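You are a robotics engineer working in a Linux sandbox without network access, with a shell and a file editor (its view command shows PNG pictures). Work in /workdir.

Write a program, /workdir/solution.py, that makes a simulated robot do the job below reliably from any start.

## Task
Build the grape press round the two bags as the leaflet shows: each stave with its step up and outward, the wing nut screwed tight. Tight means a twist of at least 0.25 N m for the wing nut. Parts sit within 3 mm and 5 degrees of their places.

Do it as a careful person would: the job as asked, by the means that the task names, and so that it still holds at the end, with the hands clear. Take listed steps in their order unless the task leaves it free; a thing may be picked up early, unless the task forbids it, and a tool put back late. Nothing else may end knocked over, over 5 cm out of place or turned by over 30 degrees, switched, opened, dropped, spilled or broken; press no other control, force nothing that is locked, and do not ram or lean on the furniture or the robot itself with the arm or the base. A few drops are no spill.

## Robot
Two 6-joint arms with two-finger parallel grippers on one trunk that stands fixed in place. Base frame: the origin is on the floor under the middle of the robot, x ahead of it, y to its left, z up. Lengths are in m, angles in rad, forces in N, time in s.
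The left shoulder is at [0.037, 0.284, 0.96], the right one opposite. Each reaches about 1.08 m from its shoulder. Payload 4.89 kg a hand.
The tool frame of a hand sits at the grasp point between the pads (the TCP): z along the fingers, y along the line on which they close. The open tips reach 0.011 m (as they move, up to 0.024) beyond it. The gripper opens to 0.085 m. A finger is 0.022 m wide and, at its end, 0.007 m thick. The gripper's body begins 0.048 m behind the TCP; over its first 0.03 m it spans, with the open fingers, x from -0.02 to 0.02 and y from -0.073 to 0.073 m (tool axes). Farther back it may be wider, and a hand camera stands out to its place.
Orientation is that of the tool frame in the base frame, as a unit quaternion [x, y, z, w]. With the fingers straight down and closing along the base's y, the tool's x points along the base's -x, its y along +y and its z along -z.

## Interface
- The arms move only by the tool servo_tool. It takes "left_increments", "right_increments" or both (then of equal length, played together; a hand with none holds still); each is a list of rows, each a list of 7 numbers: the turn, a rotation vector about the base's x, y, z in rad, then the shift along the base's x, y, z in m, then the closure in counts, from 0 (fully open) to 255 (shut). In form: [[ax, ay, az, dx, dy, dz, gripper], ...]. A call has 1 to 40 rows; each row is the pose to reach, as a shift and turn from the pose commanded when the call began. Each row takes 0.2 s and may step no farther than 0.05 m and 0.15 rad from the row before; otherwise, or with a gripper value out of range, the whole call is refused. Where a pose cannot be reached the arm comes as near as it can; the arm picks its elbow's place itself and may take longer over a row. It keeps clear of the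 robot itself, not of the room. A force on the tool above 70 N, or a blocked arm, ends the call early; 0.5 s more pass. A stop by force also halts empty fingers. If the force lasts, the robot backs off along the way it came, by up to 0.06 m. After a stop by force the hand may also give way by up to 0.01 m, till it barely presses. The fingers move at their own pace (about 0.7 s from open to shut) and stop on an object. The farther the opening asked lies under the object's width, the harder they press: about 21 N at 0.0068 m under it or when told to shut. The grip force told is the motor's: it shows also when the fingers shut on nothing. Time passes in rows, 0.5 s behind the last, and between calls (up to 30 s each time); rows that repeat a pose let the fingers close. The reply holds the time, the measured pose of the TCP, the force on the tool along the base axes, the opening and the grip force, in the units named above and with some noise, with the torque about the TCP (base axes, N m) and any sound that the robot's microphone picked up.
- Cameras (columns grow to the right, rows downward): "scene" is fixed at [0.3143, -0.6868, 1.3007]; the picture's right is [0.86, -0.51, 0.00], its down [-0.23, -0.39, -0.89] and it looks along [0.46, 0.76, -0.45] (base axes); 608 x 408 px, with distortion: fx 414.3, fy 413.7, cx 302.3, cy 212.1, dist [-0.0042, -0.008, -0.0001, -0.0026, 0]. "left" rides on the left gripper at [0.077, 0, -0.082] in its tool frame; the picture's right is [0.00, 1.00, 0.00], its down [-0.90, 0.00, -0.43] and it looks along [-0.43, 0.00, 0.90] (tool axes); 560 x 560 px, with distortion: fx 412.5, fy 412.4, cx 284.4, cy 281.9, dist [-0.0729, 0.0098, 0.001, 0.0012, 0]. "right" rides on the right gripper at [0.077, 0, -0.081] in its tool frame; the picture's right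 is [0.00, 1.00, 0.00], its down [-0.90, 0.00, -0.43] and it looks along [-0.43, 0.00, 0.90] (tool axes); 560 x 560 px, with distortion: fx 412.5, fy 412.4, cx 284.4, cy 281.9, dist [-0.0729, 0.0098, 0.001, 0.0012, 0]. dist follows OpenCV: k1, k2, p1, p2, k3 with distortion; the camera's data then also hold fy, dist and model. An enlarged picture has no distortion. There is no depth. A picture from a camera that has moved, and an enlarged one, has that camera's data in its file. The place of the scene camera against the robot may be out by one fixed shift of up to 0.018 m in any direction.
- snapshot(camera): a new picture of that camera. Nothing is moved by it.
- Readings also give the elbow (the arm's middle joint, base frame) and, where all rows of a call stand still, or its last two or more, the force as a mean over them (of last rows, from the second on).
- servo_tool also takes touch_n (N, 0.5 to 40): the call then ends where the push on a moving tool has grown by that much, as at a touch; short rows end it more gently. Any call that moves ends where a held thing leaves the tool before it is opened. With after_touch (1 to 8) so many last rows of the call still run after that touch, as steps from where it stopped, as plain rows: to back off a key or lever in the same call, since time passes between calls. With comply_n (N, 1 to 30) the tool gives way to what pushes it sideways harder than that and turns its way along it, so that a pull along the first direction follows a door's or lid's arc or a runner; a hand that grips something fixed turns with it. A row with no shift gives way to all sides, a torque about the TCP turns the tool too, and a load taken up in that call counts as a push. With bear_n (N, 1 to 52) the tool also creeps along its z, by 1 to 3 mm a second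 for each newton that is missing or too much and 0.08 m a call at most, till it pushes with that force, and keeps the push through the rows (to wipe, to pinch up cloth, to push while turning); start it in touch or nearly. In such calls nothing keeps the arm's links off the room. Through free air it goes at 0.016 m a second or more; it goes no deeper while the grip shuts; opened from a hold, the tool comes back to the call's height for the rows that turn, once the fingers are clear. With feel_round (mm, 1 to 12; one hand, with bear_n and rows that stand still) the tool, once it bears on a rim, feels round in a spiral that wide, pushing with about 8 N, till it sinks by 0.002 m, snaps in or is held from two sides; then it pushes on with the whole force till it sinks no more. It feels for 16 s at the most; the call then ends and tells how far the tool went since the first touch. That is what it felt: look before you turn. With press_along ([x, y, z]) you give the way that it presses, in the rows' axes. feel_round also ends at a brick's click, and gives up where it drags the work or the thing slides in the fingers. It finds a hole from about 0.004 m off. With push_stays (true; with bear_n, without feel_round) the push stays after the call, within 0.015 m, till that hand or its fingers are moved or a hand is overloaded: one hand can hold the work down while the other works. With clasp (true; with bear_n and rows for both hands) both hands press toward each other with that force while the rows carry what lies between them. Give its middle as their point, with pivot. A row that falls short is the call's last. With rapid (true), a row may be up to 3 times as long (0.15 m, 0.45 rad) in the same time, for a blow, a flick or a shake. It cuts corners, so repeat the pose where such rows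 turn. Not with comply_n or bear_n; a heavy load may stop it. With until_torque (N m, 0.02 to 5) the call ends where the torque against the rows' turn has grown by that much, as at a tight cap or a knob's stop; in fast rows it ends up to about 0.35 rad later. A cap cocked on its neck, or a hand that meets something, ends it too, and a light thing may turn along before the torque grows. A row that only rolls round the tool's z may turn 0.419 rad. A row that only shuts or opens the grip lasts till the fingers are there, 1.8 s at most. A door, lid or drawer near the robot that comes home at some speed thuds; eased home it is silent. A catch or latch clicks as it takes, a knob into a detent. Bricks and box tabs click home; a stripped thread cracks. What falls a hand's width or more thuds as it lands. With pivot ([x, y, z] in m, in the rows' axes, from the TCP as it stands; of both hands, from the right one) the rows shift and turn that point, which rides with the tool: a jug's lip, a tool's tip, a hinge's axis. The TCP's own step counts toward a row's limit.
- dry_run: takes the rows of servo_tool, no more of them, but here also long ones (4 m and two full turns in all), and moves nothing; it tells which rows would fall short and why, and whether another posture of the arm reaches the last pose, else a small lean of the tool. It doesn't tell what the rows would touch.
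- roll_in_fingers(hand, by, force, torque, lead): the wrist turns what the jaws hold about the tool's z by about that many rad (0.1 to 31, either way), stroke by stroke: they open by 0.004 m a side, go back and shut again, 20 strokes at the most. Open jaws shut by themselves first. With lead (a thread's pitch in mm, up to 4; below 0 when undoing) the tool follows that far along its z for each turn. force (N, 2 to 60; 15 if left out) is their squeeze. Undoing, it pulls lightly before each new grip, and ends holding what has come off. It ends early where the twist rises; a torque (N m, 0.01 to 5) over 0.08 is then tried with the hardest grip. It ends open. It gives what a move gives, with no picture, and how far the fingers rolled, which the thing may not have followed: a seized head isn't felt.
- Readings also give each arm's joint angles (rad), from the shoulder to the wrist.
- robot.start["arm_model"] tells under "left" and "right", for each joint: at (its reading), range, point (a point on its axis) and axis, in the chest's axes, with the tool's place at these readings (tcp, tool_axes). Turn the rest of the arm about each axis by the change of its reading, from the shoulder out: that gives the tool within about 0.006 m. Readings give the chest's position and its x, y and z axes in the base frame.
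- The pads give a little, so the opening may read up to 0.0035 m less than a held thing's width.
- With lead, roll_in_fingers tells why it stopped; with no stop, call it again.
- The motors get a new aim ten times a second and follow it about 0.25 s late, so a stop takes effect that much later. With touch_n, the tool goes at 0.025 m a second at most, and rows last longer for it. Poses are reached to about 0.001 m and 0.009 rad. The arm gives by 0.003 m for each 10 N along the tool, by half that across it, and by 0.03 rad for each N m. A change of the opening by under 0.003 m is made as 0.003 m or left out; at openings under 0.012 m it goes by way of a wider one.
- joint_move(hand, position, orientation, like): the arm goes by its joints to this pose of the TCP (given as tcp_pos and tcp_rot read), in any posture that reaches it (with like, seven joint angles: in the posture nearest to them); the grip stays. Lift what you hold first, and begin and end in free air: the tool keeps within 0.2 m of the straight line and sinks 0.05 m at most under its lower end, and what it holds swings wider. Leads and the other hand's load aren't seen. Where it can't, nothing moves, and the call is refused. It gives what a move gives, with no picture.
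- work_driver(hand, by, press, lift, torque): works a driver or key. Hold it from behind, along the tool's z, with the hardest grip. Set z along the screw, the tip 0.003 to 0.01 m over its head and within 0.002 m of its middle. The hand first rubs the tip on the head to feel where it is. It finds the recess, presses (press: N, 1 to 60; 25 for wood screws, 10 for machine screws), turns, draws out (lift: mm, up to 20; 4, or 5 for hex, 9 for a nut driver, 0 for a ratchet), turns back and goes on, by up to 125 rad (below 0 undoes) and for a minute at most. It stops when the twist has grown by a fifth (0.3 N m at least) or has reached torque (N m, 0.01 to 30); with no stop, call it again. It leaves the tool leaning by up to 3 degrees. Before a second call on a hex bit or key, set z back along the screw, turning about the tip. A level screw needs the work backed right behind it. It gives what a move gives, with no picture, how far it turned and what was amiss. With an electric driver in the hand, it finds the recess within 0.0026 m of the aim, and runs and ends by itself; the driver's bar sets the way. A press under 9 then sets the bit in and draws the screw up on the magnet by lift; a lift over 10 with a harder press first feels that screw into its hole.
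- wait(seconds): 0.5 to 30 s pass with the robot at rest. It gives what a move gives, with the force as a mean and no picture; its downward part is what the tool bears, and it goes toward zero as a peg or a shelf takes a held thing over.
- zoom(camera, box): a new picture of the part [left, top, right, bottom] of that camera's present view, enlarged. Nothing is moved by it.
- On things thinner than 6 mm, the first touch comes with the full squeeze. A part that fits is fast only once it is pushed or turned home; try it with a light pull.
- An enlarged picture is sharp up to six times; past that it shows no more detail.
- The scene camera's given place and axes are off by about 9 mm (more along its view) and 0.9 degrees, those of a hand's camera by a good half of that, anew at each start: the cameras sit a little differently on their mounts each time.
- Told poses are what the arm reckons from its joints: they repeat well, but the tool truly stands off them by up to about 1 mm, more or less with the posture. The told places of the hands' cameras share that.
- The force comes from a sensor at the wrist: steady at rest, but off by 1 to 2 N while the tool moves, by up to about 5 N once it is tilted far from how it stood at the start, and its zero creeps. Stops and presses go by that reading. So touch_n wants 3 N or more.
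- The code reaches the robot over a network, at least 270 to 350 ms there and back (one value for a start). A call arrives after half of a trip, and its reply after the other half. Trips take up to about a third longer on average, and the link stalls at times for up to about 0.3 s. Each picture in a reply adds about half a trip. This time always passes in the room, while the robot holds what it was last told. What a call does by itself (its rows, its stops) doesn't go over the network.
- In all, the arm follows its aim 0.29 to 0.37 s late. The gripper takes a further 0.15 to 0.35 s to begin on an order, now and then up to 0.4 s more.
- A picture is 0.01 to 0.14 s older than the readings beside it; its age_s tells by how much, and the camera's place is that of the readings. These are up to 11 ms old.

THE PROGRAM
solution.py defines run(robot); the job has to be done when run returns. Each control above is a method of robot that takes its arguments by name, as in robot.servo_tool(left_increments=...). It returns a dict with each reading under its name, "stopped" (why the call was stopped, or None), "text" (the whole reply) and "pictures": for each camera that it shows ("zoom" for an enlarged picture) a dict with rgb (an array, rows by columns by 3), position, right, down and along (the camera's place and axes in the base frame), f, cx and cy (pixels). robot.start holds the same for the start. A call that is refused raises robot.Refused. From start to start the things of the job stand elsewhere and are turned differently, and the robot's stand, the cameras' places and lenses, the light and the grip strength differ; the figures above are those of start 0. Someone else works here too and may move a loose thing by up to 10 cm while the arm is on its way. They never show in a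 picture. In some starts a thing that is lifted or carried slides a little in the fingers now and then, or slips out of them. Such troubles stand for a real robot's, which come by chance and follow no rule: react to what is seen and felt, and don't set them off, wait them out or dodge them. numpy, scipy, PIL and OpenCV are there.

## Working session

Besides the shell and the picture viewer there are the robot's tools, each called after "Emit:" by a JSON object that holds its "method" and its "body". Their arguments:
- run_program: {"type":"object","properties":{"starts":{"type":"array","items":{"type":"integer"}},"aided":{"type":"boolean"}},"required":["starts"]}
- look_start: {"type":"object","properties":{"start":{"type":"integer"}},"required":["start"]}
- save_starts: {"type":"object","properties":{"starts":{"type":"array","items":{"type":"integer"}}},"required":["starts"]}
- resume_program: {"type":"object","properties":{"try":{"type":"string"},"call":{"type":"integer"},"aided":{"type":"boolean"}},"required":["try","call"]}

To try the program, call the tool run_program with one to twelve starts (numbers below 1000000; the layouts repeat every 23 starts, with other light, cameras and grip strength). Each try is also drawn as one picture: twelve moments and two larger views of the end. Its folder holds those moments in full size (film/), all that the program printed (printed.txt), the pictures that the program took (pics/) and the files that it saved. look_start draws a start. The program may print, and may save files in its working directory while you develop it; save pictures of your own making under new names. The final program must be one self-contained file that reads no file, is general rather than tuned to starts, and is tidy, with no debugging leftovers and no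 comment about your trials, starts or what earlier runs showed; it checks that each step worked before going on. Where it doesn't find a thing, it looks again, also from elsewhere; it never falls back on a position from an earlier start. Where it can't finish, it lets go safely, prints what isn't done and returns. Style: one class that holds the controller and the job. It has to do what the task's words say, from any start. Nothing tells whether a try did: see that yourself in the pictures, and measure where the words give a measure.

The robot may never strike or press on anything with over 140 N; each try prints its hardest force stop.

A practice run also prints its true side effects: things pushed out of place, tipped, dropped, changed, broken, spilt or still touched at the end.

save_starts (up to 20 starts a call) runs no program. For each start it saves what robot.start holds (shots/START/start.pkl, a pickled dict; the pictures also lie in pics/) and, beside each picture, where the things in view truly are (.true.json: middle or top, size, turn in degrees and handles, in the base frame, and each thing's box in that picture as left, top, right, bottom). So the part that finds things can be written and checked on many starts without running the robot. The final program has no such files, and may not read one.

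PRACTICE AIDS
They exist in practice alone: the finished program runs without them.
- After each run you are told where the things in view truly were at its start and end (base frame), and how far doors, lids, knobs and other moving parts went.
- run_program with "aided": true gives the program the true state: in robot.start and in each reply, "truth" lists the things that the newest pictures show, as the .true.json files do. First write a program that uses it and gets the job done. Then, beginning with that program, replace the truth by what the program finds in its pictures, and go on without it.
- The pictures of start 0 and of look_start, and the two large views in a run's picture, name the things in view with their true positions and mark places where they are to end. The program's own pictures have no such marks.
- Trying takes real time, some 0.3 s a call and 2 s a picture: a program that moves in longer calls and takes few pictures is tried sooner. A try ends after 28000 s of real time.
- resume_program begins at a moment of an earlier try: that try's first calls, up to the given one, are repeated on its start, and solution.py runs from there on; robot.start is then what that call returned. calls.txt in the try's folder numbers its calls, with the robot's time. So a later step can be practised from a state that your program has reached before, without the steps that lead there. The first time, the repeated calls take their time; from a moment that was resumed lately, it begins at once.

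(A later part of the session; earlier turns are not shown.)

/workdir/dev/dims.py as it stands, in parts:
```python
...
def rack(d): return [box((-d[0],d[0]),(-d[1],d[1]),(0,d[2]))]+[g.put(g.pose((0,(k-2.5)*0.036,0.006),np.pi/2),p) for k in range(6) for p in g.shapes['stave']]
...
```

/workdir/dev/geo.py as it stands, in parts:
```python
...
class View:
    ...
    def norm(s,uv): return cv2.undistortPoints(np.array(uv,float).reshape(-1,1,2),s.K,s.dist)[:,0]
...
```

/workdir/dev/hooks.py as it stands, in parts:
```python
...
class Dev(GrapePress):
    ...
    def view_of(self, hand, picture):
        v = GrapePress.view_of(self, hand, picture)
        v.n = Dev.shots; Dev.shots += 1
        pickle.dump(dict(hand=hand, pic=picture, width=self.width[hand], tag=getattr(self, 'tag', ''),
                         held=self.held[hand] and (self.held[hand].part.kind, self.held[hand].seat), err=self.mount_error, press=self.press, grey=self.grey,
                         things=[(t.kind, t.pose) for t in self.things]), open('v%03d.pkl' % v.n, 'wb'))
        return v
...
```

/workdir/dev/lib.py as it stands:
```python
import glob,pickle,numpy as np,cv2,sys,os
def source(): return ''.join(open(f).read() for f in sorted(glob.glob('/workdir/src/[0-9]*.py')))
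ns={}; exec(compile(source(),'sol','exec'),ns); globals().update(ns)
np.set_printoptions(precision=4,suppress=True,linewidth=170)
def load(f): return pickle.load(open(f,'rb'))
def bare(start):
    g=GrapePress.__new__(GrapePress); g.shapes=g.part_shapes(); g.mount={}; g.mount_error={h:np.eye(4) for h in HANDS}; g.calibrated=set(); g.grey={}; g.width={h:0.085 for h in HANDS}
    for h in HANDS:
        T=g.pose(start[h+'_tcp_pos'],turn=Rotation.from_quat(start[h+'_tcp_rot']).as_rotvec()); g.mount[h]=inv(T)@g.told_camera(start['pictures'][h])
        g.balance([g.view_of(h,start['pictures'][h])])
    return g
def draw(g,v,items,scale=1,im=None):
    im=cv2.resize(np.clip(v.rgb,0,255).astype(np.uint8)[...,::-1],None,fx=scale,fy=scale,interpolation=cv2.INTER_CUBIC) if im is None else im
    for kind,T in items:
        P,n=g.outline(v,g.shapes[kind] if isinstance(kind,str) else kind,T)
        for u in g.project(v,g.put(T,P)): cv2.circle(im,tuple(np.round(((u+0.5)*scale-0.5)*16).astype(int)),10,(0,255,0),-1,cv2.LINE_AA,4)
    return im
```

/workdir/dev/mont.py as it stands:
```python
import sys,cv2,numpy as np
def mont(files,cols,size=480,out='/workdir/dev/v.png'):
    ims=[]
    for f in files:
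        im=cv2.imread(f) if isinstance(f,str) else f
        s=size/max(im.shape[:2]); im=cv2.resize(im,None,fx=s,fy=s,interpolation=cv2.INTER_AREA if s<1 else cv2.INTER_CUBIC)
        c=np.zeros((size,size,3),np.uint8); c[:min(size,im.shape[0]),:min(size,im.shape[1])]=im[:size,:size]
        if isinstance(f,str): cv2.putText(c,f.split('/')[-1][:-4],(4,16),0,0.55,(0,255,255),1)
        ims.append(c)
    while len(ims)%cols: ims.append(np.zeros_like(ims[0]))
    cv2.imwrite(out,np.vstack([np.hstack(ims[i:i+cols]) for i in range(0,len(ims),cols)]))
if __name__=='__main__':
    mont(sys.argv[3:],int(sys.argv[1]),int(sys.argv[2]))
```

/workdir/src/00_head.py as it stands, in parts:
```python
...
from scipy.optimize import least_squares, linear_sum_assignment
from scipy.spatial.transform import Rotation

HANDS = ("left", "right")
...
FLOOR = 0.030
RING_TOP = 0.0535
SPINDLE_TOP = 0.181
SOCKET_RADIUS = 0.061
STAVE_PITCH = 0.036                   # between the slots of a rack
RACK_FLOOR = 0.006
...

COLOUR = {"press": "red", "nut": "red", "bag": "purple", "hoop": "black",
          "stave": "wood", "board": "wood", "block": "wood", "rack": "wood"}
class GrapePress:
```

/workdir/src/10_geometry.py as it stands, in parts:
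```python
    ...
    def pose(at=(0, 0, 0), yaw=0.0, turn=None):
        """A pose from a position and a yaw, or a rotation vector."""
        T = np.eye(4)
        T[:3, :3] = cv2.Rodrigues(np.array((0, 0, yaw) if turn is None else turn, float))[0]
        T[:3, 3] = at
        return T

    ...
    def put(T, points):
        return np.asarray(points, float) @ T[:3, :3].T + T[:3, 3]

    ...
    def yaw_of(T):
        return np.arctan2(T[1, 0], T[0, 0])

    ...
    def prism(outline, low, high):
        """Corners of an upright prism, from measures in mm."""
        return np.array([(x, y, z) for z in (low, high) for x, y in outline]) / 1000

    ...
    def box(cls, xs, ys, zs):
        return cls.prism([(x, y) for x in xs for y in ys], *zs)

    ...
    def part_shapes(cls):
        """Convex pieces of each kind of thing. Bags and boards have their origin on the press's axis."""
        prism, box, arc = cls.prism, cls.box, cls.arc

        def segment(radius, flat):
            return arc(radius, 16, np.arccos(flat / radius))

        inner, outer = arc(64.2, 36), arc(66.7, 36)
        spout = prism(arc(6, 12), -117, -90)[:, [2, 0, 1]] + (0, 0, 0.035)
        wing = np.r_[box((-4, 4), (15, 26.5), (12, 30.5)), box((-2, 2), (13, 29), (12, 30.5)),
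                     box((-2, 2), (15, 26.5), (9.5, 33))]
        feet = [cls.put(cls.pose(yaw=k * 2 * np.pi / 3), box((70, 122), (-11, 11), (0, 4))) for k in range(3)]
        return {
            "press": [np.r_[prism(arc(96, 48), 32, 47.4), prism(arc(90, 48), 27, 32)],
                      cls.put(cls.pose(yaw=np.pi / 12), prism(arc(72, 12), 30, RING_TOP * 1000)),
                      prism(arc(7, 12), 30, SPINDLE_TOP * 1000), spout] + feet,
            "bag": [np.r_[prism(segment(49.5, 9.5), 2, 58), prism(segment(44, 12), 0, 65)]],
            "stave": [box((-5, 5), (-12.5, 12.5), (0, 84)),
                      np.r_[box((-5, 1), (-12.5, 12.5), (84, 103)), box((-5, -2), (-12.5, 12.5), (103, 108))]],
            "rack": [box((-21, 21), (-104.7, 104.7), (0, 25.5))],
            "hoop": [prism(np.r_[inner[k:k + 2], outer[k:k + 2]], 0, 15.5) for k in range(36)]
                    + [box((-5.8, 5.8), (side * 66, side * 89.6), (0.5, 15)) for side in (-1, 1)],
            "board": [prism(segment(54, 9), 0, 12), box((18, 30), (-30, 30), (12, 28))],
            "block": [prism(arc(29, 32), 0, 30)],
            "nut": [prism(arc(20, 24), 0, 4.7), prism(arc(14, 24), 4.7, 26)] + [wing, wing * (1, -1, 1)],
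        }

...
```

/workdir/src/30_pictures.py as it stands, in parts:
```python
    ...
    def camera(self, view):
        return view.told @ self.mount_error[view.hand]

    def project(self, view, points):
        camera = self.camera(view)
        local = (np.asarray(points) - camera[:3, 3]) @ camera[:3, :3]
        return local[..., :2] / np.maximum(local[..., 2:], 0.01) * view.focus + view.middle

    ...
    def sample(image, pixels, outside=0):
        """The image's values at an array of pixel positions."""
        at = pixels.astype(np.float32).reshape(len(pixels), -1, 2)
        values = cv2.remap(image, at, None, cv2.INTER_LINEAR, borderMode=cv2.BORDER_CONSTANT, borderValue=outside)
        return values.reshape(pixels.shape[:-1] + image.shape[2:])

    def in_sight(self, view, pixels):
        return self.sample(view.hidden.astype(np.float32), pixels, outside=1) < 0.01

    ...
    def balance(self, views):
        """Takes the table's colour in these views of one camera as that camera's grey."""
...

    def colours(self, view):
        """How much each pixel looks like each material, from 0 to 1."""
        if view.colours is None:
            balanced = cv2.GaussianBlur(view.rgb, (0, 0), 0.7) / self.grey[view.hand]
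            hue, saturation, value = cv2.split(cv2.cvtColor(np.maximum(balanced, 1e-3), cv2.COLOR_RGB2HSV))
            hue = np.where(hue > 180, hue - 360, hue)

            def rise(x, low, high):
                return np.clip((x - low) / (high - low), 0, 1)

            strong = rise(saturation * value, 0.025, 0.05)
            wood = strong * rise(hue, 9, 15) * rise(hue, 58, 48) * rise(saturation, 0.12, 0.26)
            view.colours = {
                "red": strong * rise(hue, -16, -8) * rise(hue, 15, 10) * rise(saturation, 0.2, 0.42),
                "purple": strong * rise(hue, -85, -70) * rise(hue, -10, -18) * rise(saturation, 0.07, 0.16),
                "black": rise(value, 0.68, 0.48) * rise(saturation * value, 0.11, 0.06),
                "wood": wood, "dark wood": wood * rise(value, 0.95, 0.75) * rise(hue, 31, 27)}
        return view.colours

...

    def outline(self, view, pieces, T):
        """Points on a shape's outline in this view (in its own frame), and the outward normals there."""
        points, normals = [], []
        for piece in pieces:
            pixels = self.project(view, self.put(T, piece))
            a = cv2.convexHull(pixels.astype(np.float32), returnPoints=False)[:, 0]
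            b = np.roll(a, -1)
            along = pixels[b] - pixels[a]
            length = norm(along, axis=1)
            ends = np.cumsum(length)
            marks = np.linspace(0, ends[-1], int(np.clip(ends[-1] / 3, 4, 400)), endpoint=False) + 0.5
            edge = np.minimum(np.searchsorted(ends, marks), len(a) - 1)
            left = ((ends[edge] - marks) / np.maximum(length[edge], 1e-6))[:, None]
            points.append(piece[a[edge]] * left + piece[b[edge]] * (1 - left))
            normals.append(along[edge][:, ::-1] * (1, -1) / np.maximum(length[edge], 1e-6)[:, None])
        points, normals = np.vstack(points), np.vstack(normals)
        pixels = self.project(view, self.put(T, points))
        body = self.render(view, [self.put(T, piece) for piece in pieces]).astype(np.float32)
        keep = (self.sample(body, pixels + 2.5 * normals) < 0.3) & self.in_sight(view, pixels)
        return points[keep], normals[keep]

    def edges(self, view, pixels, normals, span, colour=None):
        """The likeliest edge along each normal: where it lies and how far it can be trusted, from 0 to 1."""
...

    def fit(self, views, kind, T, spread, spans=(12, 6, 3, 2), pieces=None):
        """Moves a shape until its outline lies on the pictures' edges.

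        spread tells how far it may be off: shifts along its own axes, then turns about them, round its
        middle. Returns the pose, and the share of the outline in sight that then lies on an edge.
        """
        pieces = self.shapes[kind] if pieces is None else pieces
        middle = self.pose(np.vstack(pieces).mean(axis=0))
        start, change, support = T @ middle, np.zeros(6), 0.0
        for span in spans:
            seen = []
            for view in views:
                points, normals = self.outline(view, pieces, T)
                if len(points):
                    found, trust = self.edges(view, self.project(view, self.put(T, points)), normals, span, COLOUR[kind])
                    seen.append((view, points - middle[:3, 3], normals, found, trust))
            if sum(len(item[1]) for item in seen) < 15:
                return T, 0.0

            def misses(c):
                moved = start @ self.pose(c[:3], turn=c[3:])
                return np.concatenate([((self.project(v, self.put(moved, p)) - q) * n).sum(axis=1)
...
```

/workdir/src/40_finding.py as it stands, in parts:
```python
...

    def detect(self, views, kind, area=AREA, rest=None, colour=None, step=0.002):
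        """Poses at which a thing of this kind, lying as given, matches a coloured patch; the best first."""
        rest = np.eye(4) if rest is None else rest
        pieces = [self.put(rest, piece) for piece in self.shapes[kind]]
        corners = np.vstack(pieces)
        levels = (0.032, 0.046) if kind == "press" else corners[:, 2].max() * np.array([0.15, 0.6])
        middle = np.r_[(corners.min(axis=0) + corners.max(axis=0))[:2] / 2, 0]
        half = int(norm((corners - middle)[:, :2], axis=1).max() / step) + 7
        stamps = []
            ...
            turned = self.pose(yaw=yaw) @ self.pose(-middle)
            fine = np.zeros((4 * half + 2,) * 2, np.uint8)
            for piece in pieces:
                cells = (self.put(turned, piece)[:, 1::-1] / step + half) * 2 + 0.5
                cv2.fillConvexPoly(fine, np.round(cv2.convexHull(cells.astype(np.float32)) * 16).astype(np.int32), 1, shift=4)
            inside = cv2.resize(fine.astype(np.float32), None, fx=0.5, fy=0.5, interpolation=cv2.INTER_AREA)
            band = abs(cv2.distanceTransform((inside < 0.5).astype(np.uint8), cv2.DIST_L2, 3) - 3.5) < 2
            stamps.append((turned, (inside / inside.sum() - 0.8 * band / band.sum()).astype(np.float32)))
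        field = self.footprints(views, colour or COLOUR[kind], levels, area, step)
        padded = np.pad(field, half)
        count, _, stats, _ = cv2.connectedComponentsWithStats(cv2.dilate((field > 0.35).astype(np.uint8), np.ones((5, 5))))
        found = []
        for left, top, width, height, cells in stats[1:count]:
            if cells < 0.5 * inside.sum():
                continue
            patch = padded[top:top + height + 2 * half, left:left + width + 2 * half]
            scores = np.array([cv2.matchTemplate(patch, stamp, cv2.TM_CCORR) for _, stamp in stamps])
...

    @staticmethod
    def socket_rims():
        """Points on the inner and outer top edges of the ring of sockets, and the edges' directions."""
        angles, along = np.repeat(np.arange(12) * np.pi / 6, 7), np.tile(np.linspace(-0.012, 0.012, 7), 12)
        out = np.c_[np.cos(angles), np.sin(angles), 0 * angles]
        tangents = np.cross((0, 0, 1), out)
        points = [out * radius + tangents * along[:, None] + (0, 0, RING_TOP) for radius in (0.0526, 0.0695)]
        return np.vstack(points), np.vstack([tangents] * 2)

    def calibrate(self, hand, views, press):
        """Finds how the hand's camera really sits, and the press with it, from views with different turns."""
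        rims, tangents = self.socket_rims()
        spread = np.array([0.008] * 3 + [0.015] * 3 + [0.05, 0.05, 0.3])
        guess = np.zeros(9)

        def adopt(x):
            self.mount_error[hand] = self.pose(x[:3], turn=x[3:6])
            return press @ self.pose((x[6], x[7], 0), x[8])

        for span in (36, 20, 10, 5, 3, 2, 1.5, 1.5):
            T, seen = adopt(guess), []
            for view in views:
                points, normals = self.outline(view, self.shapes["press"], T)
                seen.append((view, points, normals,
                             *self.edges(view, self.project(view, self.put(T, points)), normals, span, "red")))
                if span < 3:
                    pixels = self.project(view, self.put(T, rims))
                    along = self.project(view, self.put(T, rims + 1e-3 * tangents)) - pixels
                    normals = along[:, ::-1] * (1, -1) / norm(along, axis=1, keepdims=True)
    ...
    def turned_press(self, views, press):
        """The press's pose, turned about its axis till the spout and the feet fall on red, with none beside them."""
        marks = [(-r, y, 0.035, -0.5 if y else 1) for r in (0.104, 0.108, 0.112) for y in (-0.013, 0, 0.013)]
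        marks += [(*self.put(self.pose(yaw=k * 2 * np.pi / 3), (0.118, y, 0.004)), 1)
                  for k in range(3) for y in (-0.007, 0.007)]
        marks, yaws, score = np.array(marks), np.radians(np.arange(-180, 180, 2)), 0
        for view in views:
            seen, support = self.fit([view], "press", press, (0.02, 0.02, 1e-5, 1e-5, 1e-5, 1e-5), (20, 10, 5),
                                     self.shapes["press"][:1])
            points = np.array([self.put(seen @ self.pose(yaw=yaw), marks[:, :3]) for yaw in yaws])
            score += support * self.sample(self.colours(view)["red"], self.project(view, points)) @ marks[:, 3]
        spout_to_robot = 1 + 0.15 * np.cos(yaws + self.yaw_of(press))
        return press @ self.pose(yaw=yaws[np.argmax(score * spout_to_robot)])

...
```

```bash
cd /workdir/dev; rm -f v.png; cat > tp.py <<'EOF'
from lib import *
from mont import mont
s=16
g=bare(load(f'/workdir/shots/{s}/start.pkl'))
ds=[load(f) for f in sorted(glob.glob(f'/workdir/runs/008_start{s}/v*.pkl'))]
vs=[g.view_of(d['hand'],d['pic']) for d in ds]
for h in HANDS: g.balance([v for v in vs[:6] if v.hand==h])
f=g.detect(vs[:6],'press'); print([(round(a,2),T[:2,3]) for a,T in f]); T=g.turned_press(vs[:6],f[0][1]); print(s,f[0][0],T[:2,3],np.degrees(g.yaw_of(T)))
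mont([draw(g,v,[('press',T)]) if len(g.outline(v,g.shapes['press'],T)[0]) else draw(g,v,[]) for v in vs[1:]],4,400)
EOF
python3 tp.py
```

```text
[(np.float32(0.84), array([ 0.7895, -0.    ])), (np.float32(0.54), array([ 0.7625, -0.002 ])), (np.float32(0.52), array([ 0.7917, -0.0295]))]
16 0.8385116 [ 0.7895 -0.    ] 0.0
```

View /workdir/dev/v.png

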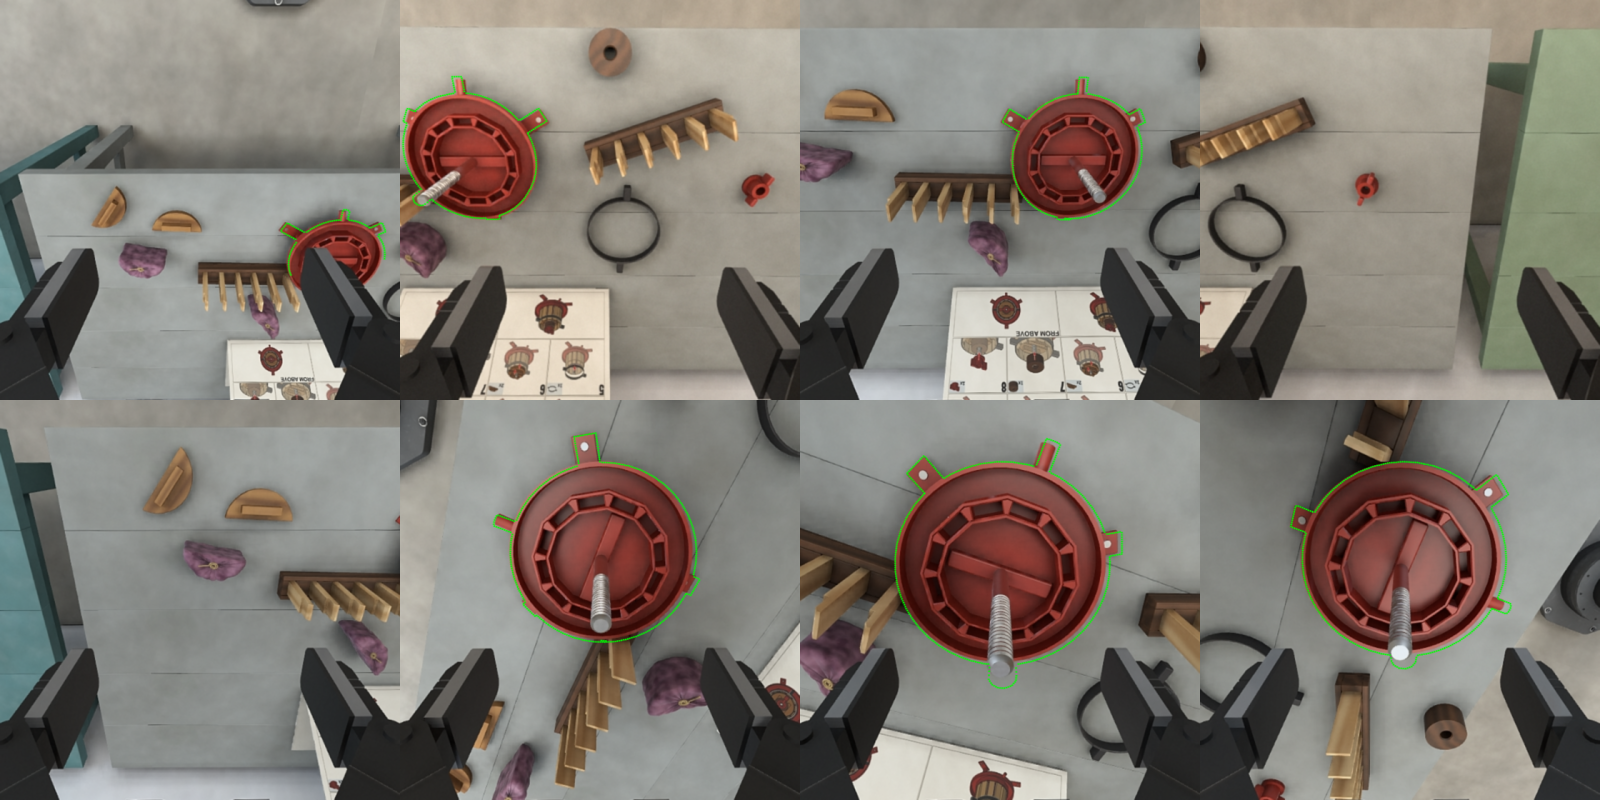

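```bash
cd /workdir; python3 - <<'EOF'
s=open('src/30_pictures.py').read()
s=s.replace('''        at = pixels.astype(np.float32).reshape(len(pixels), -1, 2)
''','''        if not pixels.size:
            return np.zeros(pixels.shape[:-1] + image.shape[2:])
        at = pixels.astype(np.float32).reshape(len(pixels), -1, 2)
''')
s=s.replace('''    def outline(self, view, pieces, T):
        """Points on a shape's outline in this view (in its own frame), and the outward normals there."""
''','''    def uncovered(self, view, points, others):
        """Which points the camera sees past these convex pieces, each given by the planes of its faces."""
        eye, clear = self.camera(view)[:3, 3], np.ones(len(points), bool)
        for planes in others:
            slope = (points - eye) @ planes[:, :3].T
            crossing = (0.0008 - planes[:, 3] - planes[:, :3] @ eye) / np.where(slope == 0, 1e-12, slope)
            clear &= np.where(slope < 0, crossing, 0).max(axis=1) >= np.where(slope < 0, 1, crossing).min(axis=1).clip(max=0.995)
        return clear

    def outline(self, view, pieces, T, others=()):
        """Points on a shape's outline in this view (in its own frame), and the outward normals there."""
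''')
s=s.replace('''        keep = (self.sample(body, pixels + 2.5 * normals) < 0.3) & self.in_sight(view, pixels)
''','''        keep = (self.sample(body, pixels + 2.5 * normals) < 0.3) & self.in_sight(view, pixels)
        keep[keep] = self.uncovered(view, self.put(T, points[keep]), others)
''')
s=s.replace("def fit(self, views, kind, T, spread, spans=(12, 6, 3, 2), pieces=None):","def fit(self, views, kind, T, spread, spans=(12, 6, 3, 2), others=(), pieces=None):")
s=s.replace("points, normals = self.outline(view, pieces, T)\n                if len","points, normals = self.outline(view, pieces, T, others)\n                if len")
open('src/30_pictures.py','w').write(s)
s=open('src/40_finding.py').read()
s=s.replace('''                                     self.shapes["press"][:1])''','''                                     pieces=self.shapes["press"][:1])''')
open('src/40_finding.py','w').write(s)
s=open('src/10_geometry.py').read()
s=s.replace('''"bag": [np.r_[prism(segment(49.5, 9.5), 2, 58), prism(segment(44, 12), 0, 65)]],''','''"bag": [np.r_[prism(segment(47, 8), 1, 64), prism(segment(39, 8), 0, 68)] + (0.002, 0, 0)],''')
s=s.replace('''"board": [prism(segment(54, 9), 0, 12), box((18, 30), (-30, 30), (12, 28))],''','''"board": [prism(segment(53.4, 8.8), 0, 11.6), box((18, 30), (-30, 30), (11.6, 27.4))],''')
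open('src/10_geometry.py','w').write(s)
EOF
cd dev; cat >> lib.py <<'EOF'
import json
def truth(s):
    th={}
    for c in ('scene','left','right'):
        for t in json.load(open(f'/workdir/shots/{s}/pics/000_{c}.true.json'))['things']: th[(t['name'],tuple(t['centre']))]=t
    out=[]
    for t in th.values():
        k=t['name'].split()[-1]; off={'bag':0.0295,'board':0.0312}.get(k,0)
        T=GrapePress.pose((*t['centre'][:2],t['foot_top_z'][0]),np.radians(t['yaw']+(-90 if k=='stave' else 90)))@GrapePress.pose((-off,0,0)); out.append((k,T))
    return out
class FakeRobot:
    def __init__(s,start): s.start=start
def surveyed(s):
    d=(glob.glob(f'/workdir/runs/00[78]_start{s}'))[0]
    g=GrapePress(FakeRobot(load(f'/workdir/shots/{s}/start.pkl')))
    g.mount_error,g.press,g.grey=load(d+'/cal.pkl'); g.calibrated=set(HANDS)
    if s==14:
        for h in HANDS: g.press[h]=g.press[h]@g.pose(yaw=2*np.pi/3)
    return g,[g.view_of(x['hand'],x['pic']) for x in map(load,sorted(glob.glob(d+'/v*.pkl')))]
SURVEYED=[0,1,2,3,4,5,6,7,8,10,11,13,14,18,19]
EOF
cat > det.py <<'EOF'
from lib import *
import time
flat=[.01,.01,1e-5,1e-5,1e-5,.2]
for s in SURVEYED[:8]:
    g,vs=surveyed(s); t0=time.time()
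    for k,col,n in (('rack','dark wood',4),('rack','wood',4),('bag',None,3),('hoop',None,2),('nut',None,3),('block',None,4),('board',None,4)):
        f=g.detect(vs[2:],k,colour=col)[:n]
        print(s,k,col or '',' | '.join('%.2f (%.3f,%.3f,%d)'%(a,*T[:2,3],np.degrees(g.yaw_of(T))) for a,T in f))
    print(time.time()-t0)
EOF
python3 det.py
```

```text
0 rack dark wood 0.37 (0.768,-0.112,0) | 0.30 (0.768,-0.080,0) | 0.26 (0.772,0.412,0) | 0.26 (0.770,-0.048,0)
0 rack wood 0.72 (0.774,0.414,0) | 0.68 (0.768,-0.112,0) | 0.62 (0.774,0.446,0) | 0.61 (0.772,0.382,0)
0 bag  0.75 (0.908,-0.113,149) | 0.67 (0.898,0.026,0) | 0.54 (0.951,0.005,-157)
0 hoop  0.85 (0.908,0.524,7)
0 nut  0.79 (0.954,0.192,37) | 0.49 (0.886,0.148,172) | 0.39 (0.744,0.226,45)
0 block  0.72 (0.682,0.354,14) | 0.63 (0.772,0.336,14) | 0.62 (0.772,-0.034,7) | 0.60 (0.672,-0.028,14)
0 board  0.93 (0.650,-0.008,-45) | 0.93 (0.718,-0.327,-67) | 0.68 (0.743,-0.044,-7) | 0.67 (0.743,0.352,0)
2.0237069129943848
1 rack dark wood 0.37 (0.774,-0.224,0) | 0.33 (0.762,0.312,0) | 0.31 (0.774,-0.192,0) | 0.28 (0.762,0.280,0)
1 rack wood 0.76 (0.762,0.312,0) | 0.73 (0.776,-0.224,0) | 0.65 (0.762,0.344,0) | 0.62 (0.762,0.280,0)
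1 bag  0.68 (0.833,-0.106,119) | 0.66 (0.913,-0.356,180) | 0.53 (0.839,-0.105,67)
1 hoop  0.86 (1.016,0.386,7)
1 nut  0.83 (0.874,0.182,52) | 0.48 (0.886,0.052,7) | 0.40 (0.878,0.166,52)
1 block  0.75 (0.686,0.346,0) | 0.62 (0.766,0.234,14) | 0.59 (0.692,-0.162,14) | 0.56 (0.780,-0.388,14)
1 board  0.92 (0.665,-0.148,-30) | 0.87 (0.776,-0.421,97) | 0.67 (0.735,0.254,0) | 0.66 (0.747,-0.166,0)
1.9798862934112549
2 rack dark wood 0.40 (0.790,-0.178,0) | 0.34 (0.774,0.324,0) | 0.34 (0.790,-0.146,0) | 0.29 (0.774,0.292,0)
2 rack wood 0.77 (0.776,0.324,0) | 0.72 (0.792,-0.178,0) | 0.66 (0.776,0.356,0) | 0.64 (0.776,0.292,0)
2 bag  0.75 (0.979,0.025,157) | 0.65 (0.849,-0.388,59) | 0.53 (0.976,0.080,-75)
2 hoop  0.88 (0.930,0.440,37)
2 nut  0.79 (0.698,0.296,82) | 0.47 (0.886,0.048,172) | 0.38 (0.866,0.100,59)
2 block  0.82 (0.924,0.218,0) | 0.64 (0.954,-0.170,14) | 0.62 (0.776,0.246,14) | 0.62 (0.682,-0.274,0)
2 board  0.91 (0.979,-0.186,149) | 0.91 (0.700,-0.299,119) | 0.68 (0.747,0.264,0) | 0.67 (0.763,-0.118,0)
2.204146385192871
3 rack dark wood 0.40 (0.726,-0.124,7) | 0.32 (0.720,-0.088,7) | 0.29 (0.730,-0.156,7) | 0.29 (0.786,0.370,172)
3 rack wood 0.70 (0.726,-0.124,7) | 0.68 (0.786,0.372,172) | 0.59 (0.792,0.404,172) | 0.58 (0.730,-0.156,7)
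3 bag  0.76 (1.030,-0.271,127) | 0.64 (0.821,-0.021,-67) | 0.47 (0.835,-0.044,-7)
3 hoop  0.87 (0.966,0.492,97)
3 nut  0.71 (0.890,0.240,67) | 0.48 (0.886,0.150,0) | 0.40 (0.860,0.092,90)
3 block  0.72 (0.688,0.478,14) | 0.61 (0.714,-0.046,0) | 0.60 (0.762,-0.358,14) | 0.60 (0.666,0.064,7)
3 board  0.93 (0.743,-0.335,-52) | 0.88 (0.674,0.093,-97) | 0.67 (0.743,-0.056,-172) | 0.63 (0.749,0.318,-7)
2.2307093143463135
4 rack dark wood 0.44 (0.724,-0.162,7) | 0.37 (0.718,-0.130,7) | 0.37 (0.796,0.412,149) | 0.34 (0.728,-0.194,7)
4 rack wood 0.74 (0.724,-0.162,7) | 0.70 (0.796,0.412,149) | 0.62 (0.730,-0.194,7) | 0.60 (0.720,-0.130,7)
4 bag  0.76 (0.850,-0.346,165) | 0.72 (0.907,-0.164,-120) | 0.45 (0.913,-0.229,67)
4 hoop  0.85 (1.066,0.400,67)
4 nut  0.76 (0.684,0.382,97) | 0.48 (0.886,0.098,172) | 0.42 (0.860,0.160,74)
4 block  0.84 (0.654,0.206,0) | 0.63 (0.710,-0.086,0) | 0.62 (0.760,0.342,14) | 0.61 (0.880,-0.012,14)
4 board  0.81 (0.673,-0.244,-172) | 0.74 (0.851,-0.004,0) | 0.67 (0.793,0.342,149) | 0.65 (0.742,-0.094,-165)
2.1095757484436035
5 rack dark wood 0.39 (0.778,-0.088,0) | 0.37 (0.702,0.376,165) | 0.31 (0.780,-0.056,0) | 0.31 (0.710,0.408,165)
5 rack wood 0.70 (0.700,0.376,165) | 0.69 (0.780,-0.088,172) | 0.61 (0.710,0.408,165) | 0.58 (0.690,0.344,165)
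5 bag  0.66 (0.937,0.030,7) | 0.63 (0.946,-0.127,-30) | 0.57 (0.996,0.017,-150)
5 hoop  0.86 (0.848,0.428,0) | 0.26 (0.982,-0.520,105)
5 nut  0.67 (0.654,0.192,135) | 0.48 (0.886,0.152,7) | 0.40 (0.862,0.094,112)
5 block  0.91 (0.850,0.580,0) | 0.63 (0.786,-0.012,7) | 0.60 (0.676,0.302,0) | 0.60 (0.712,-0.306,0)
5 board  0.93 (0.730,-0.331,119) | 0.88 (0.697,0.086,180) | 0.67 (0.755,-0.022,-7) | 0.63 (0.875,0.564,149)
1.8639404773712158
6 rack dark wood 0.36 (0.754,0.212,7) | 0.36 (0.826,-0.348,22) | 0.30 (0.808,-0.302,22) | 0.29 (0.760,0.322,149)
6 rack wood 0.78 (0.754,0.214,7) | 0.71 (0.826,-0.348,22) | 0.65 (0.760,0.182,7) | 0.63 (0.750,0.246,7)
6 bag  0.76 (0.626,-0.096,0) | 0.68 (0.959,-0.112,180) | 0.54 (0.961,-0.118,-120)
6 hoop  0.86 (0.940,0.104,0)
6 nut  0.79 (0.664,0.178,97) | 0.48 (0.886,-0.048,7) | 0.41 (0.852,0.014,0)
6 block  0.89 (0.798,0.384,0) | 0.63 (0.768,0.136,14) | 0.62 (0.800,-0.274,14) | 0.61 (0.680,-0.482,0)
6 board  0.94 (0.651,-0.482,-7) | 0.90 (0.928,-0.250,-45) | 0.70 (0.735,0.148,7) | 0.67 (0.831,-0.278,-157)
1.797764539718628
7 rack dark wood 0.42 (0.794,-0.260,165) | 0.36 (0.802,-0.228,165) | 0.34 (0.748,0.362,22) | 0.31 (0.786,-0.292,165)
7 rack wood 0.73 (0.756,0.366,14) | 0.64 (0.800,-0.262,172) | 0.62 (0.766,0.334,14) | 0.60 (0.748,0.398,14)
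7 bag  0.71 (0.905,-0.404,37) | 0.70 (0.977,-0.212,142) | 0.62 (0.975,-0.213,67)
7 hoop  0.82 (1.026,0.274,127)
7 nut  0.77 (0.646,0.386,22) | 0.47 (0.886,0.048,172) | 0.39 (0.868,0.098,172)
7 block  0.84 (0.660,0.188,0) | 0.63 (0.780,0.290,14) | 0.63 (0.664,-0.236,14) | 0.60 (0.814,-0.186,7)
7 board  0.90 (0.713,-0.038,-157) | 0.88 (0.664,-0.265,82) | 0.69 (0.747,0.296,22) | 0.65 (0.782,-0.194,-15)
1.947148084640503
```

```bash
cd /workdir; python3 - <<'EOF'
s=open('src/00_head.py').read()
s=s.replace("from scipy.spatial.transform import Rotation","from scipy.spatial import ConvexHull\nfrom scipy.spatial.transform import Rotation")
s=s.replace('''STAVE_PITCH = 0.036 ''','''BAG_TOP = FLOOR + 0.068
STEP_TOP = FLOOR + 0.084
STAVE_TOP = FLOOR + 0.108
BATTEN_TOP = BAG_TOP + 0.028
BLOCK_TOP = BATTEN_TOP + 0.030
STAVE_PITCH = 0.036 ''')
s=s.replace('''COLOUR = {''','''COUNT = {"rack": 2, "board": 2, "block": 1, "bag": 2, "hoop": 1, "nut": 1, "stave": 12}
ENTRY = {"bag": RING_TOP, "stave": RING_TOP, "hoop": STAVE_TOP, "board": STAVE_TOP,
         "block": SPINDLE_TOP, "nut": SPINDLE_TOP}      # where a part's foot meets its guides
COLOUR = {''')
open('src/00_head.py','w').write(s)

s=open('src/30_pictures.py').read()
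s=s.replace('''"wood": wood, "dark wood": wood * rise(value, 0.95, 0.75) * rise(hue, 31, 27)}''','''"wood": strong * rise(hue, 9, 15) * rise(hue, 58, 48) * rise(saturation, 0.12, 0.26)}''')
s=s.replace('''            wood = strong * rise(hue, 9, 15) * rise(hue, 58, 48) * rise(saturation, 0.12, 0.26)
''','')
a=s.index('    def fit(')
s=s[:a]+'''    def fit(self, views, kind, T, spread, spans=(12, 6, 3, 2), others=(), pieces=None, frame=None):
        """Moves a shape until its outline lies on the pictures' edges.

        spread tells how far it may be off: shifts along the frame's axes, then turns about them (by default,
        the base's axes at its middle). Returns the pose, and the share of its outline that lies on an edge.
        """
        pieces = self.shapes[kind] if pieces is None else pieces
        frame = self.pose(self.put(T, np.vstack(pieces).mean(axis=0))) if frame is None else frame
        others = [ConvexHull(piece).equations for piece in others]
        local, change, support = inv(frame) @ T, np.zeros(6), 0.0

        def moved(c):
            return frame @ self.pose(c[:3], turn=c[3:]) @ local

        def misses(c):
            return np.concatenate([((self.project(v, self.put(moved(c), p)) - q) * n).sum(axis=1)
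                                   for v, p, n, q, _ in seen])

        for span in spans:
            seen = []
            for view in views:
                points, normals = self.outline(view, pieces, T, others)
                pixels = self.project(view, self.put(T, points))
                seen.append((view, points, normals, *self.edges(view, pixels, normals, span, COLOUR[kind])))
            trust, prior = np.concatenate([item[4] for item in seen]), np.diag(1 / np.square(spread))
            if len(trust) < 15:
                return T, 0.0
            miss, step = misses(change), np.zeros(6)
            slopes = np.array([(misses(change + 1e-5 * axis) - miss) / 1e-5 for axis in np.eye(6)]).T
            for scale in (span, span / 2, span / 4, span / 4):
                weighted = slopes.T * (trust / (1 + ((miss + slopes @ step) / scale) ** 2) / max(1.5, span / 2) ** 2)
                step = -np.linalg.solve(weighted @ slopes + prior, weighted @ miss + prior @ change)
            change += step
            T = moved(change)
            support = np.mean((trust > 0.25) & (abs(misses(change)) < (3 if kind == "bag" else 1.5)))
        return T, support

'''
open('src/30_pictures.py','w').write(s)

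s=open('src/40_finding.py').read()
s=s.replace("rest=None, colour=None, step=0.002","rest=None, step=0.002").replace("colour or COLOUR[kind]","COLOUR[kind]")
s+='''    def pieces(self, kind, T):
        return [self.put(T, piece) for piece in self.shapes[kind]]

    def middle(self, kind, T):
        corners = np.vstack(self.pieces(kind, T))
        return (corners.min(axis=0) + corners.max(axis=0)) / 2

    def surroundings(self, hand, spot, but=None, radius=0.2):
        """The convex pieces of the press and of the things that come near a spot."""
        pieces = self.pieces("press", self.press[hand])
        for thing in self.things:
            if thing is not but:
                pieces += self.pieces(thing.kind, thing.pose)
        return [piece for piece in pieces
                if norm(np.clip(spot[:2], piece[:, :2].min(axis=0), piece[:, :2].max(axis=0)) - spot[:2]) < radius]

    def slots(self, rack):
        return [rack.pose @ self.pose((0, (k - 2.5) * STAVE_PITCH, RACK_FLOOR), np.pi / 2) for k in range(6)]

    def nearest(self, views, spot, count=3):
        """The views that show a spot best: those that have it in sight, the closest first."""
        showing = [view for view in views if self.in_sight(view, self.project(view, [spot]))[0]]
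        return sorted(showing, key=lambda view: norm(view.told[:3, 3] - spot))[:count] or views[:1]

    def best_fit(self, views, kind, T, turns, but=None, spread=0.008, spans=(14, 8, 4, 2)):
        """The best fit of a thing that stands on the table, begun from each of these turns about its middle."""
        spot = self.middle(kind, T)
        views = self.nearest(views, spot)
        others = self.surroundings(views[0].hand, spot, but, 0.12)
        yaw_spread = {"block": 1e-5, "stave": 0.05}.get(kind, 0.3)
        fits = [self.fit(views, kind, self.pose(spot, turn) @ self.pose(-spot) @ T,
                         (spread, spread, 1e-5, 1e-5, 1e-5, yaw_spread), spans, others) for turn in turns]
        return max(fits, key=lambda item: item[1])

    def tint(self, views, kind, T):
        """How much of a thing at this pose has the right colour in the view that has least of it."""
        points = self.put(T, self.shapes[kind][-1] * 0.5 + self.shapes[kind][-1].mean(axis=0) * 0.5)
        return min(self.sample(self.colours(view)[COLOUR[kind]], self.project(view, points)).mean()
                   for view in self.nearest(views, points.mean(axis=0), 5))

    def find_staves(self, views, rack):
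        """Lists the staves that stand in a rack, with the side that their steps are on."""
        staves = [Record(kind="stave", pose=T, placed=False) for T in self.slots(rack) if self.tint(views, "stave", T) > 0.5]
        self.things += staves
        for stave in staves:
            stave.pose, support = self.best_fit(views, "stave", stave.pose, (0, np.pi), stave, 0.001, (4, 2, 2))
            if support < 0.3:
                self.things.remove(stave)

    def find_parts(self, views):
        """Lists anew what lies loose on the table."""
        self.things = [thing for thing in self.things if thing.placed]
        for kind, count in COUNT.items():
            if kind == "stave":
                continue
            for score, T in self.detect(views, kind):
                if score < 0.5 or len(self.every(kind)) == count:
                    break
                spot = self.middle(kind, T)
                if self.room(spot[None] * (1, 1, 0), self.walls(self.surroundings("left", spot))) < 0.005:
                    continue
                turns = {"bag": np.arange(6) * np.pi / 3, "nut": (0, np.pi / 2)}.get(kind, (0,))
                T, support = self.best_fit(views, kind, T, turns)
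                if support > 0.35:
                    self.things.append(Record(kind=kind, pose=T, placed=False))
                    if kind == "rack":
                        self.find_staves(views, self.things[-1])

    def every(self, kind):
        return [thing for thing in self.things if thing.kind == kind]

'''
open('src/40_finding.py','w').write(s)

s=open('src/10_geometry.py').read()
s+='''    @staticmethod
    def surface(piece, step):
        """Points spread over the faces of a convex piece, its corners among them."""
        points = [piece]
        for a, b, c in piece[ConvexHull(piece).simplices]:
            count = int(max(norm(b - a), norm(c - a), norm(c - b)) / step) + 1
            u, v = np.mgrid[:count + 1, :count + 1]
            points.append(a + (np.outer(u[u + v <= count], b - a) + np.outer(v[u + v <= count], c - a)) / count)
        points = np.vstack(points)
        return np.vstack([piece, points[np.unique(np.round(points / step), axis=0, return_index=True)[1]]])

    @staticmethod
    def walls(pieces):
        """Pieces as they hinder a hand that comes from above: the lines round each one's plan, and its top."""
        return [(ConvexHull(piece[:, :2]).equations, piece[:, 2].max()) for piece in pieces]

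    @staticmethod
    def room(points, walls):
        """The least level distance from the points to what stands higher than they are; below zero if they meet."""
        points = points[np.argsort(points[:, 2])]
        room = 0.05
        for lines, top in walls:
            lower = points[:np.searchsorted(points[:, 2], top + 0.0004), :2]
            if len(lower):
                room = min(room, (lines[:, :2] @ lower.T + lines[:, 2:]).max(axis=0).min())
        return room

'''
open('src/10_geometry.py','w').write(s)
EOF
cd dev; cat > det.py <<'EOF'
from lib import *
import time
err={}
for s in SURVEYED:
    g,vs=surveyed(s); t0=time.time()
    g.find_parts(vs[2:]); t1=time.time()-t0
    line=[]
    for k,T in truth(s):
        c=g.every(k)
        if not c: line.append('no '+k); continue
        t=min(c,key=lambda t:norm(g.middle(k,t.pose)-g.middle(k,T))); D=inv(T)@t.pose; a=np.degrees(g.yaw_of(D))
        if k=='hoop': a=(a+90)%180-90
        e=np.r_[(inv(T)@np.r_[g.middle(k,t.pose),1]-inv(T)@np.r_[g.middle(k,T),1])[:2]*1000,a]
        if abs(e).max()>4: line.append('%s %s'%(k,np.round(e,1)))
        else: err.setdefault(k,[]).append(e)
    print(s,'%.1fs'%t1,{k:len(g.every(k)) for k in COUNT if len(g.every(k))!=COUNT[k]},line)
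for k,e in err.items(): print(k,len(e),np.mean(e,0),np.std(e,0))
EOF
python3 det.py
```

```text
0 2.3s {'stave': 11} ['stave [-36.2   0.5   0.6]']
1 2.3s {} ['bag [-5.8  2.2 14.2]']
2 2.2s {'stave': 7} ['bag [-0.8 -1.5 -4.2]', 'stave [35.4 -0.2  0.2]', 'stave [-36.6  -0.2   0.2]', 'stave [-72.6   0.8   0.2]', 'stave [-108.6    0.8    0.2]', 'stave [-144.6    0.8    0.2]']
3 2.3s {'stave': 9} ['stave [-36.6  -1.2  -0.9]', 'stave [35.5 -0.3 -0.4]', 'stave [-35.5   0.5   0.4]']
4 2.3s {'stave': 11} ['stave [-35.   -0.2  -0.2]']
5 2.1s {'stave': 11} ['stave [36.   0.9  0.8]']
6 2.0s {'stave': 11} ['bag [  5.5  -8.5 -26.2]', 'stave [-36.3  -0.8  -0.3]']
7 2.1s {} []
8 1.9s {'stave': 8} ['stave [35.4 -0.2 -0.3]', 'stave [-35.7   0.9  -0.3]', 'stave [-36.    0.9   0.1]', 'stave [-72.1   1.    0.1]']
10 2.1s {'stave': 5} ['stave [-494.8 -106.6 -163.8]', 'stave [-459.1 -106.8 -163.8]', 'stave [-422.4 -106.8 -163.8]', 'stave [-386.7 -107.  -163.8]', 'stave [-350.8 -108.1 -163.8]', 'stave [-314.2 -108.2 -163.8]', 'stave [36.2  0.1  0.2]']
11 2.0s {'stave': 7} ['stave [37.2 -0.8  1.3]', 'stave [-34.8  -1.8   1.3]', 'stave [-70.8  -1.8   1.3]', 'stave [-106.8   -1.8    1.3]', 'stave [-142.8   -2.8    1.3]']
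13 2.3s {} []
14 2.3s {'stave': 11} ['stave [34.5  0.4  0.4]']
18 2.3s {'stave': 7} ['stave [-36.9   1.5   0.6]', 'stave [-73.6   1.2   0.6]', 'stave [-109.1    1.6    0.6]', 'stave [-145.5    2.3    0.6]', 'stave [-180.9    2.6    0.6]']
19 2.5s {} []
bag 27 [ 0.6485  0.0425 -0.2979] [1.2363 0.8373 0.6509]
stave 146 [-0.1091  0.0176  0.0972] [0.7188 0.6027 0.6968]
hoop 15 [ 0.0387  0.2195 -0.0226] [0.7756 1.008  0.3954]
board 15 [ 0.2467 -0.0272  0.1837] [0.702  0.6302 0.6226]
```

```bash
cd /workdir/dev; rm -f v.png; cat > det2.py <<'EOF'
from lib import *
from mont import mont
ims=[]
for s in (10,2,18):
    g,vs=surveyed(s); g.find_parts(vs[2:]); 
    g.things=[t for t in g.things if t.kind!='stave']
    for r in g.every('rack'):
        st=[Record(kind='stave',pose=T,placed=False) for T in g.slots(r)]; g.things+=st
        for t in st:
            P=g.put(t.pose,g.shapes['stave'][-1]*.5+g.shapes['stave'][-1].mean(0)*.5)
            print(s,[round(float(g.sample(g.colours(v)['wood'],g.project(v,P)).mean()),2) for v in g.nearest(vs[2:],P.mean(0),5)],[round(g.best_fit(vs[2:],'stave',t.pose,(a,),t,0.001,(4,2,2))[1],2) for a in (0,np.pi)])
    for v in vs[2:4]:
        ims+=[draw(g,v,[(t.kind,t.pose) for t in g.things]),cv2.cvtColor((g.colours(v)['wood']*255).astype(np.uint8),8)]
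mont(ims,4,480)
EOF
python3 det2.py
```

```text
10 [0.56, 1.0] [np.float64(0.55), np.float64(0.95)]
10 [0.55, 1.0] [np.float64(0.67), np.float64(0.83)]
10 [1.0, 0.58, 1.0, 1.0] [np.float64(0.64), np.float64(0.95)]
10 [1.0, 0.79, 1.0] [np.float64(0.57), np.float64(0.87)]
10 [1.0, 1.0, 0.83] [np.float64(0.54), np.float64(0.88)]
10 [0.24, 0.99, 0.99, 0.91, 0.74] [np.float64(0.66), np.float64(0.78)]
10 [0.29, 0.1] [np.float64(0.33), np.float64(0.35)]
10 [0.5, 0.5, 1.0] [np.float64(0.44), np.float64(0.45)]
10 [0.66, 1.0, 0.5, 0.52] [np.float64(0.44), np.float64(0.49)]
10 [0.64, 1.0, 0.27, 0.56] [np.float64(0.5), np.float64(0.58)]
10 [0.61, 0.63, 1.0, 0.12, 0.56] [np.float64(0.46), np.float64(0.51)]
10 [0.57, 0.63, 0.62, 1.0, 0.07] [np.float64(0.2), np.float64(0.21)]
2 [1.0, 1.0, 1.0] [np.float64(0.95), np.float64(0.82)]
2 [1.0, 1.0, 1.0, 0.96] [np.float64(0.82), np.float64(0.6)]
2 [1.0, 0.58, 1.0, 1.0] [np.float64(0.84), np.float64(0.61)]
2 [1.0, 1.0, 1.0] [np.float64(0.97), np.float64(0.65)]
2 [1.0, 1.0, 1.0] [np.float64(0.84), np.float64(0.51)]
2 [1.0, 1.0] [np.float64(0.99), np.float64(0.56)]
2 [1.0, 0.41] [np.float64(0.61), np.float64(0.97)]
2 [0.36, 1.0, 1.0] [np.float64(0.56), np.float64(0.83)]
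2 [1.0, 0.33, 1.0, 1.0] [np.float64(0.56), np.float64(0.83)]
2 [0.99, 1.0, 0.42, 0.87] [np.float64(0.68), np.float64(0.96)]
2 [0.99, 1.0, 0.59] [np.float64(0.67), np.float64(0.95)]
2 [0.45, 0.8, 0.99, 0.99, 0.71] [np.float64(0.63), np.float64(0.94)]
18 [1.0, 1.0, 1.0, 1.0] [np.float64(0.92), np.float64(0.71)]
18 [1.0, 1.0, 1.0, 1.0] [np.float64(0.95), np.float64(0.67)]
18 [1.0, 1.0, 1.0] [np.float64(0.92), np.float64(0.65)]
18 [1.0, 1.0, 1.0] [np.float64(0.9), np.float64(0.63)]
18 [1.0, 1.0] [np.float64(0.91), np.float64(0.59)]
18 [1.0, 1.0] [np.float64(1.0), np.float64(0.71)]
18 [0.77, 0.45] [np.float64(0.58), np.float64(0.94)]
18 [0.85, 0.44] [np.float64(0.55), np.float64(0.96)]
18 [0.48, 0.26, 0.96] [np.float64(0.46), np.float64(0.73)]
18 [0.48, 1.0, 1.0] [np.float64(0.46), np.float64(0.6)]
18 [0.99, 1.0, 0.46, 1.0] [np.float64(0.61), np.float64(0.7)]
18 [0.97, 1.0, 0.52] [np.float64(0.66), np.float64(0.88)]
```

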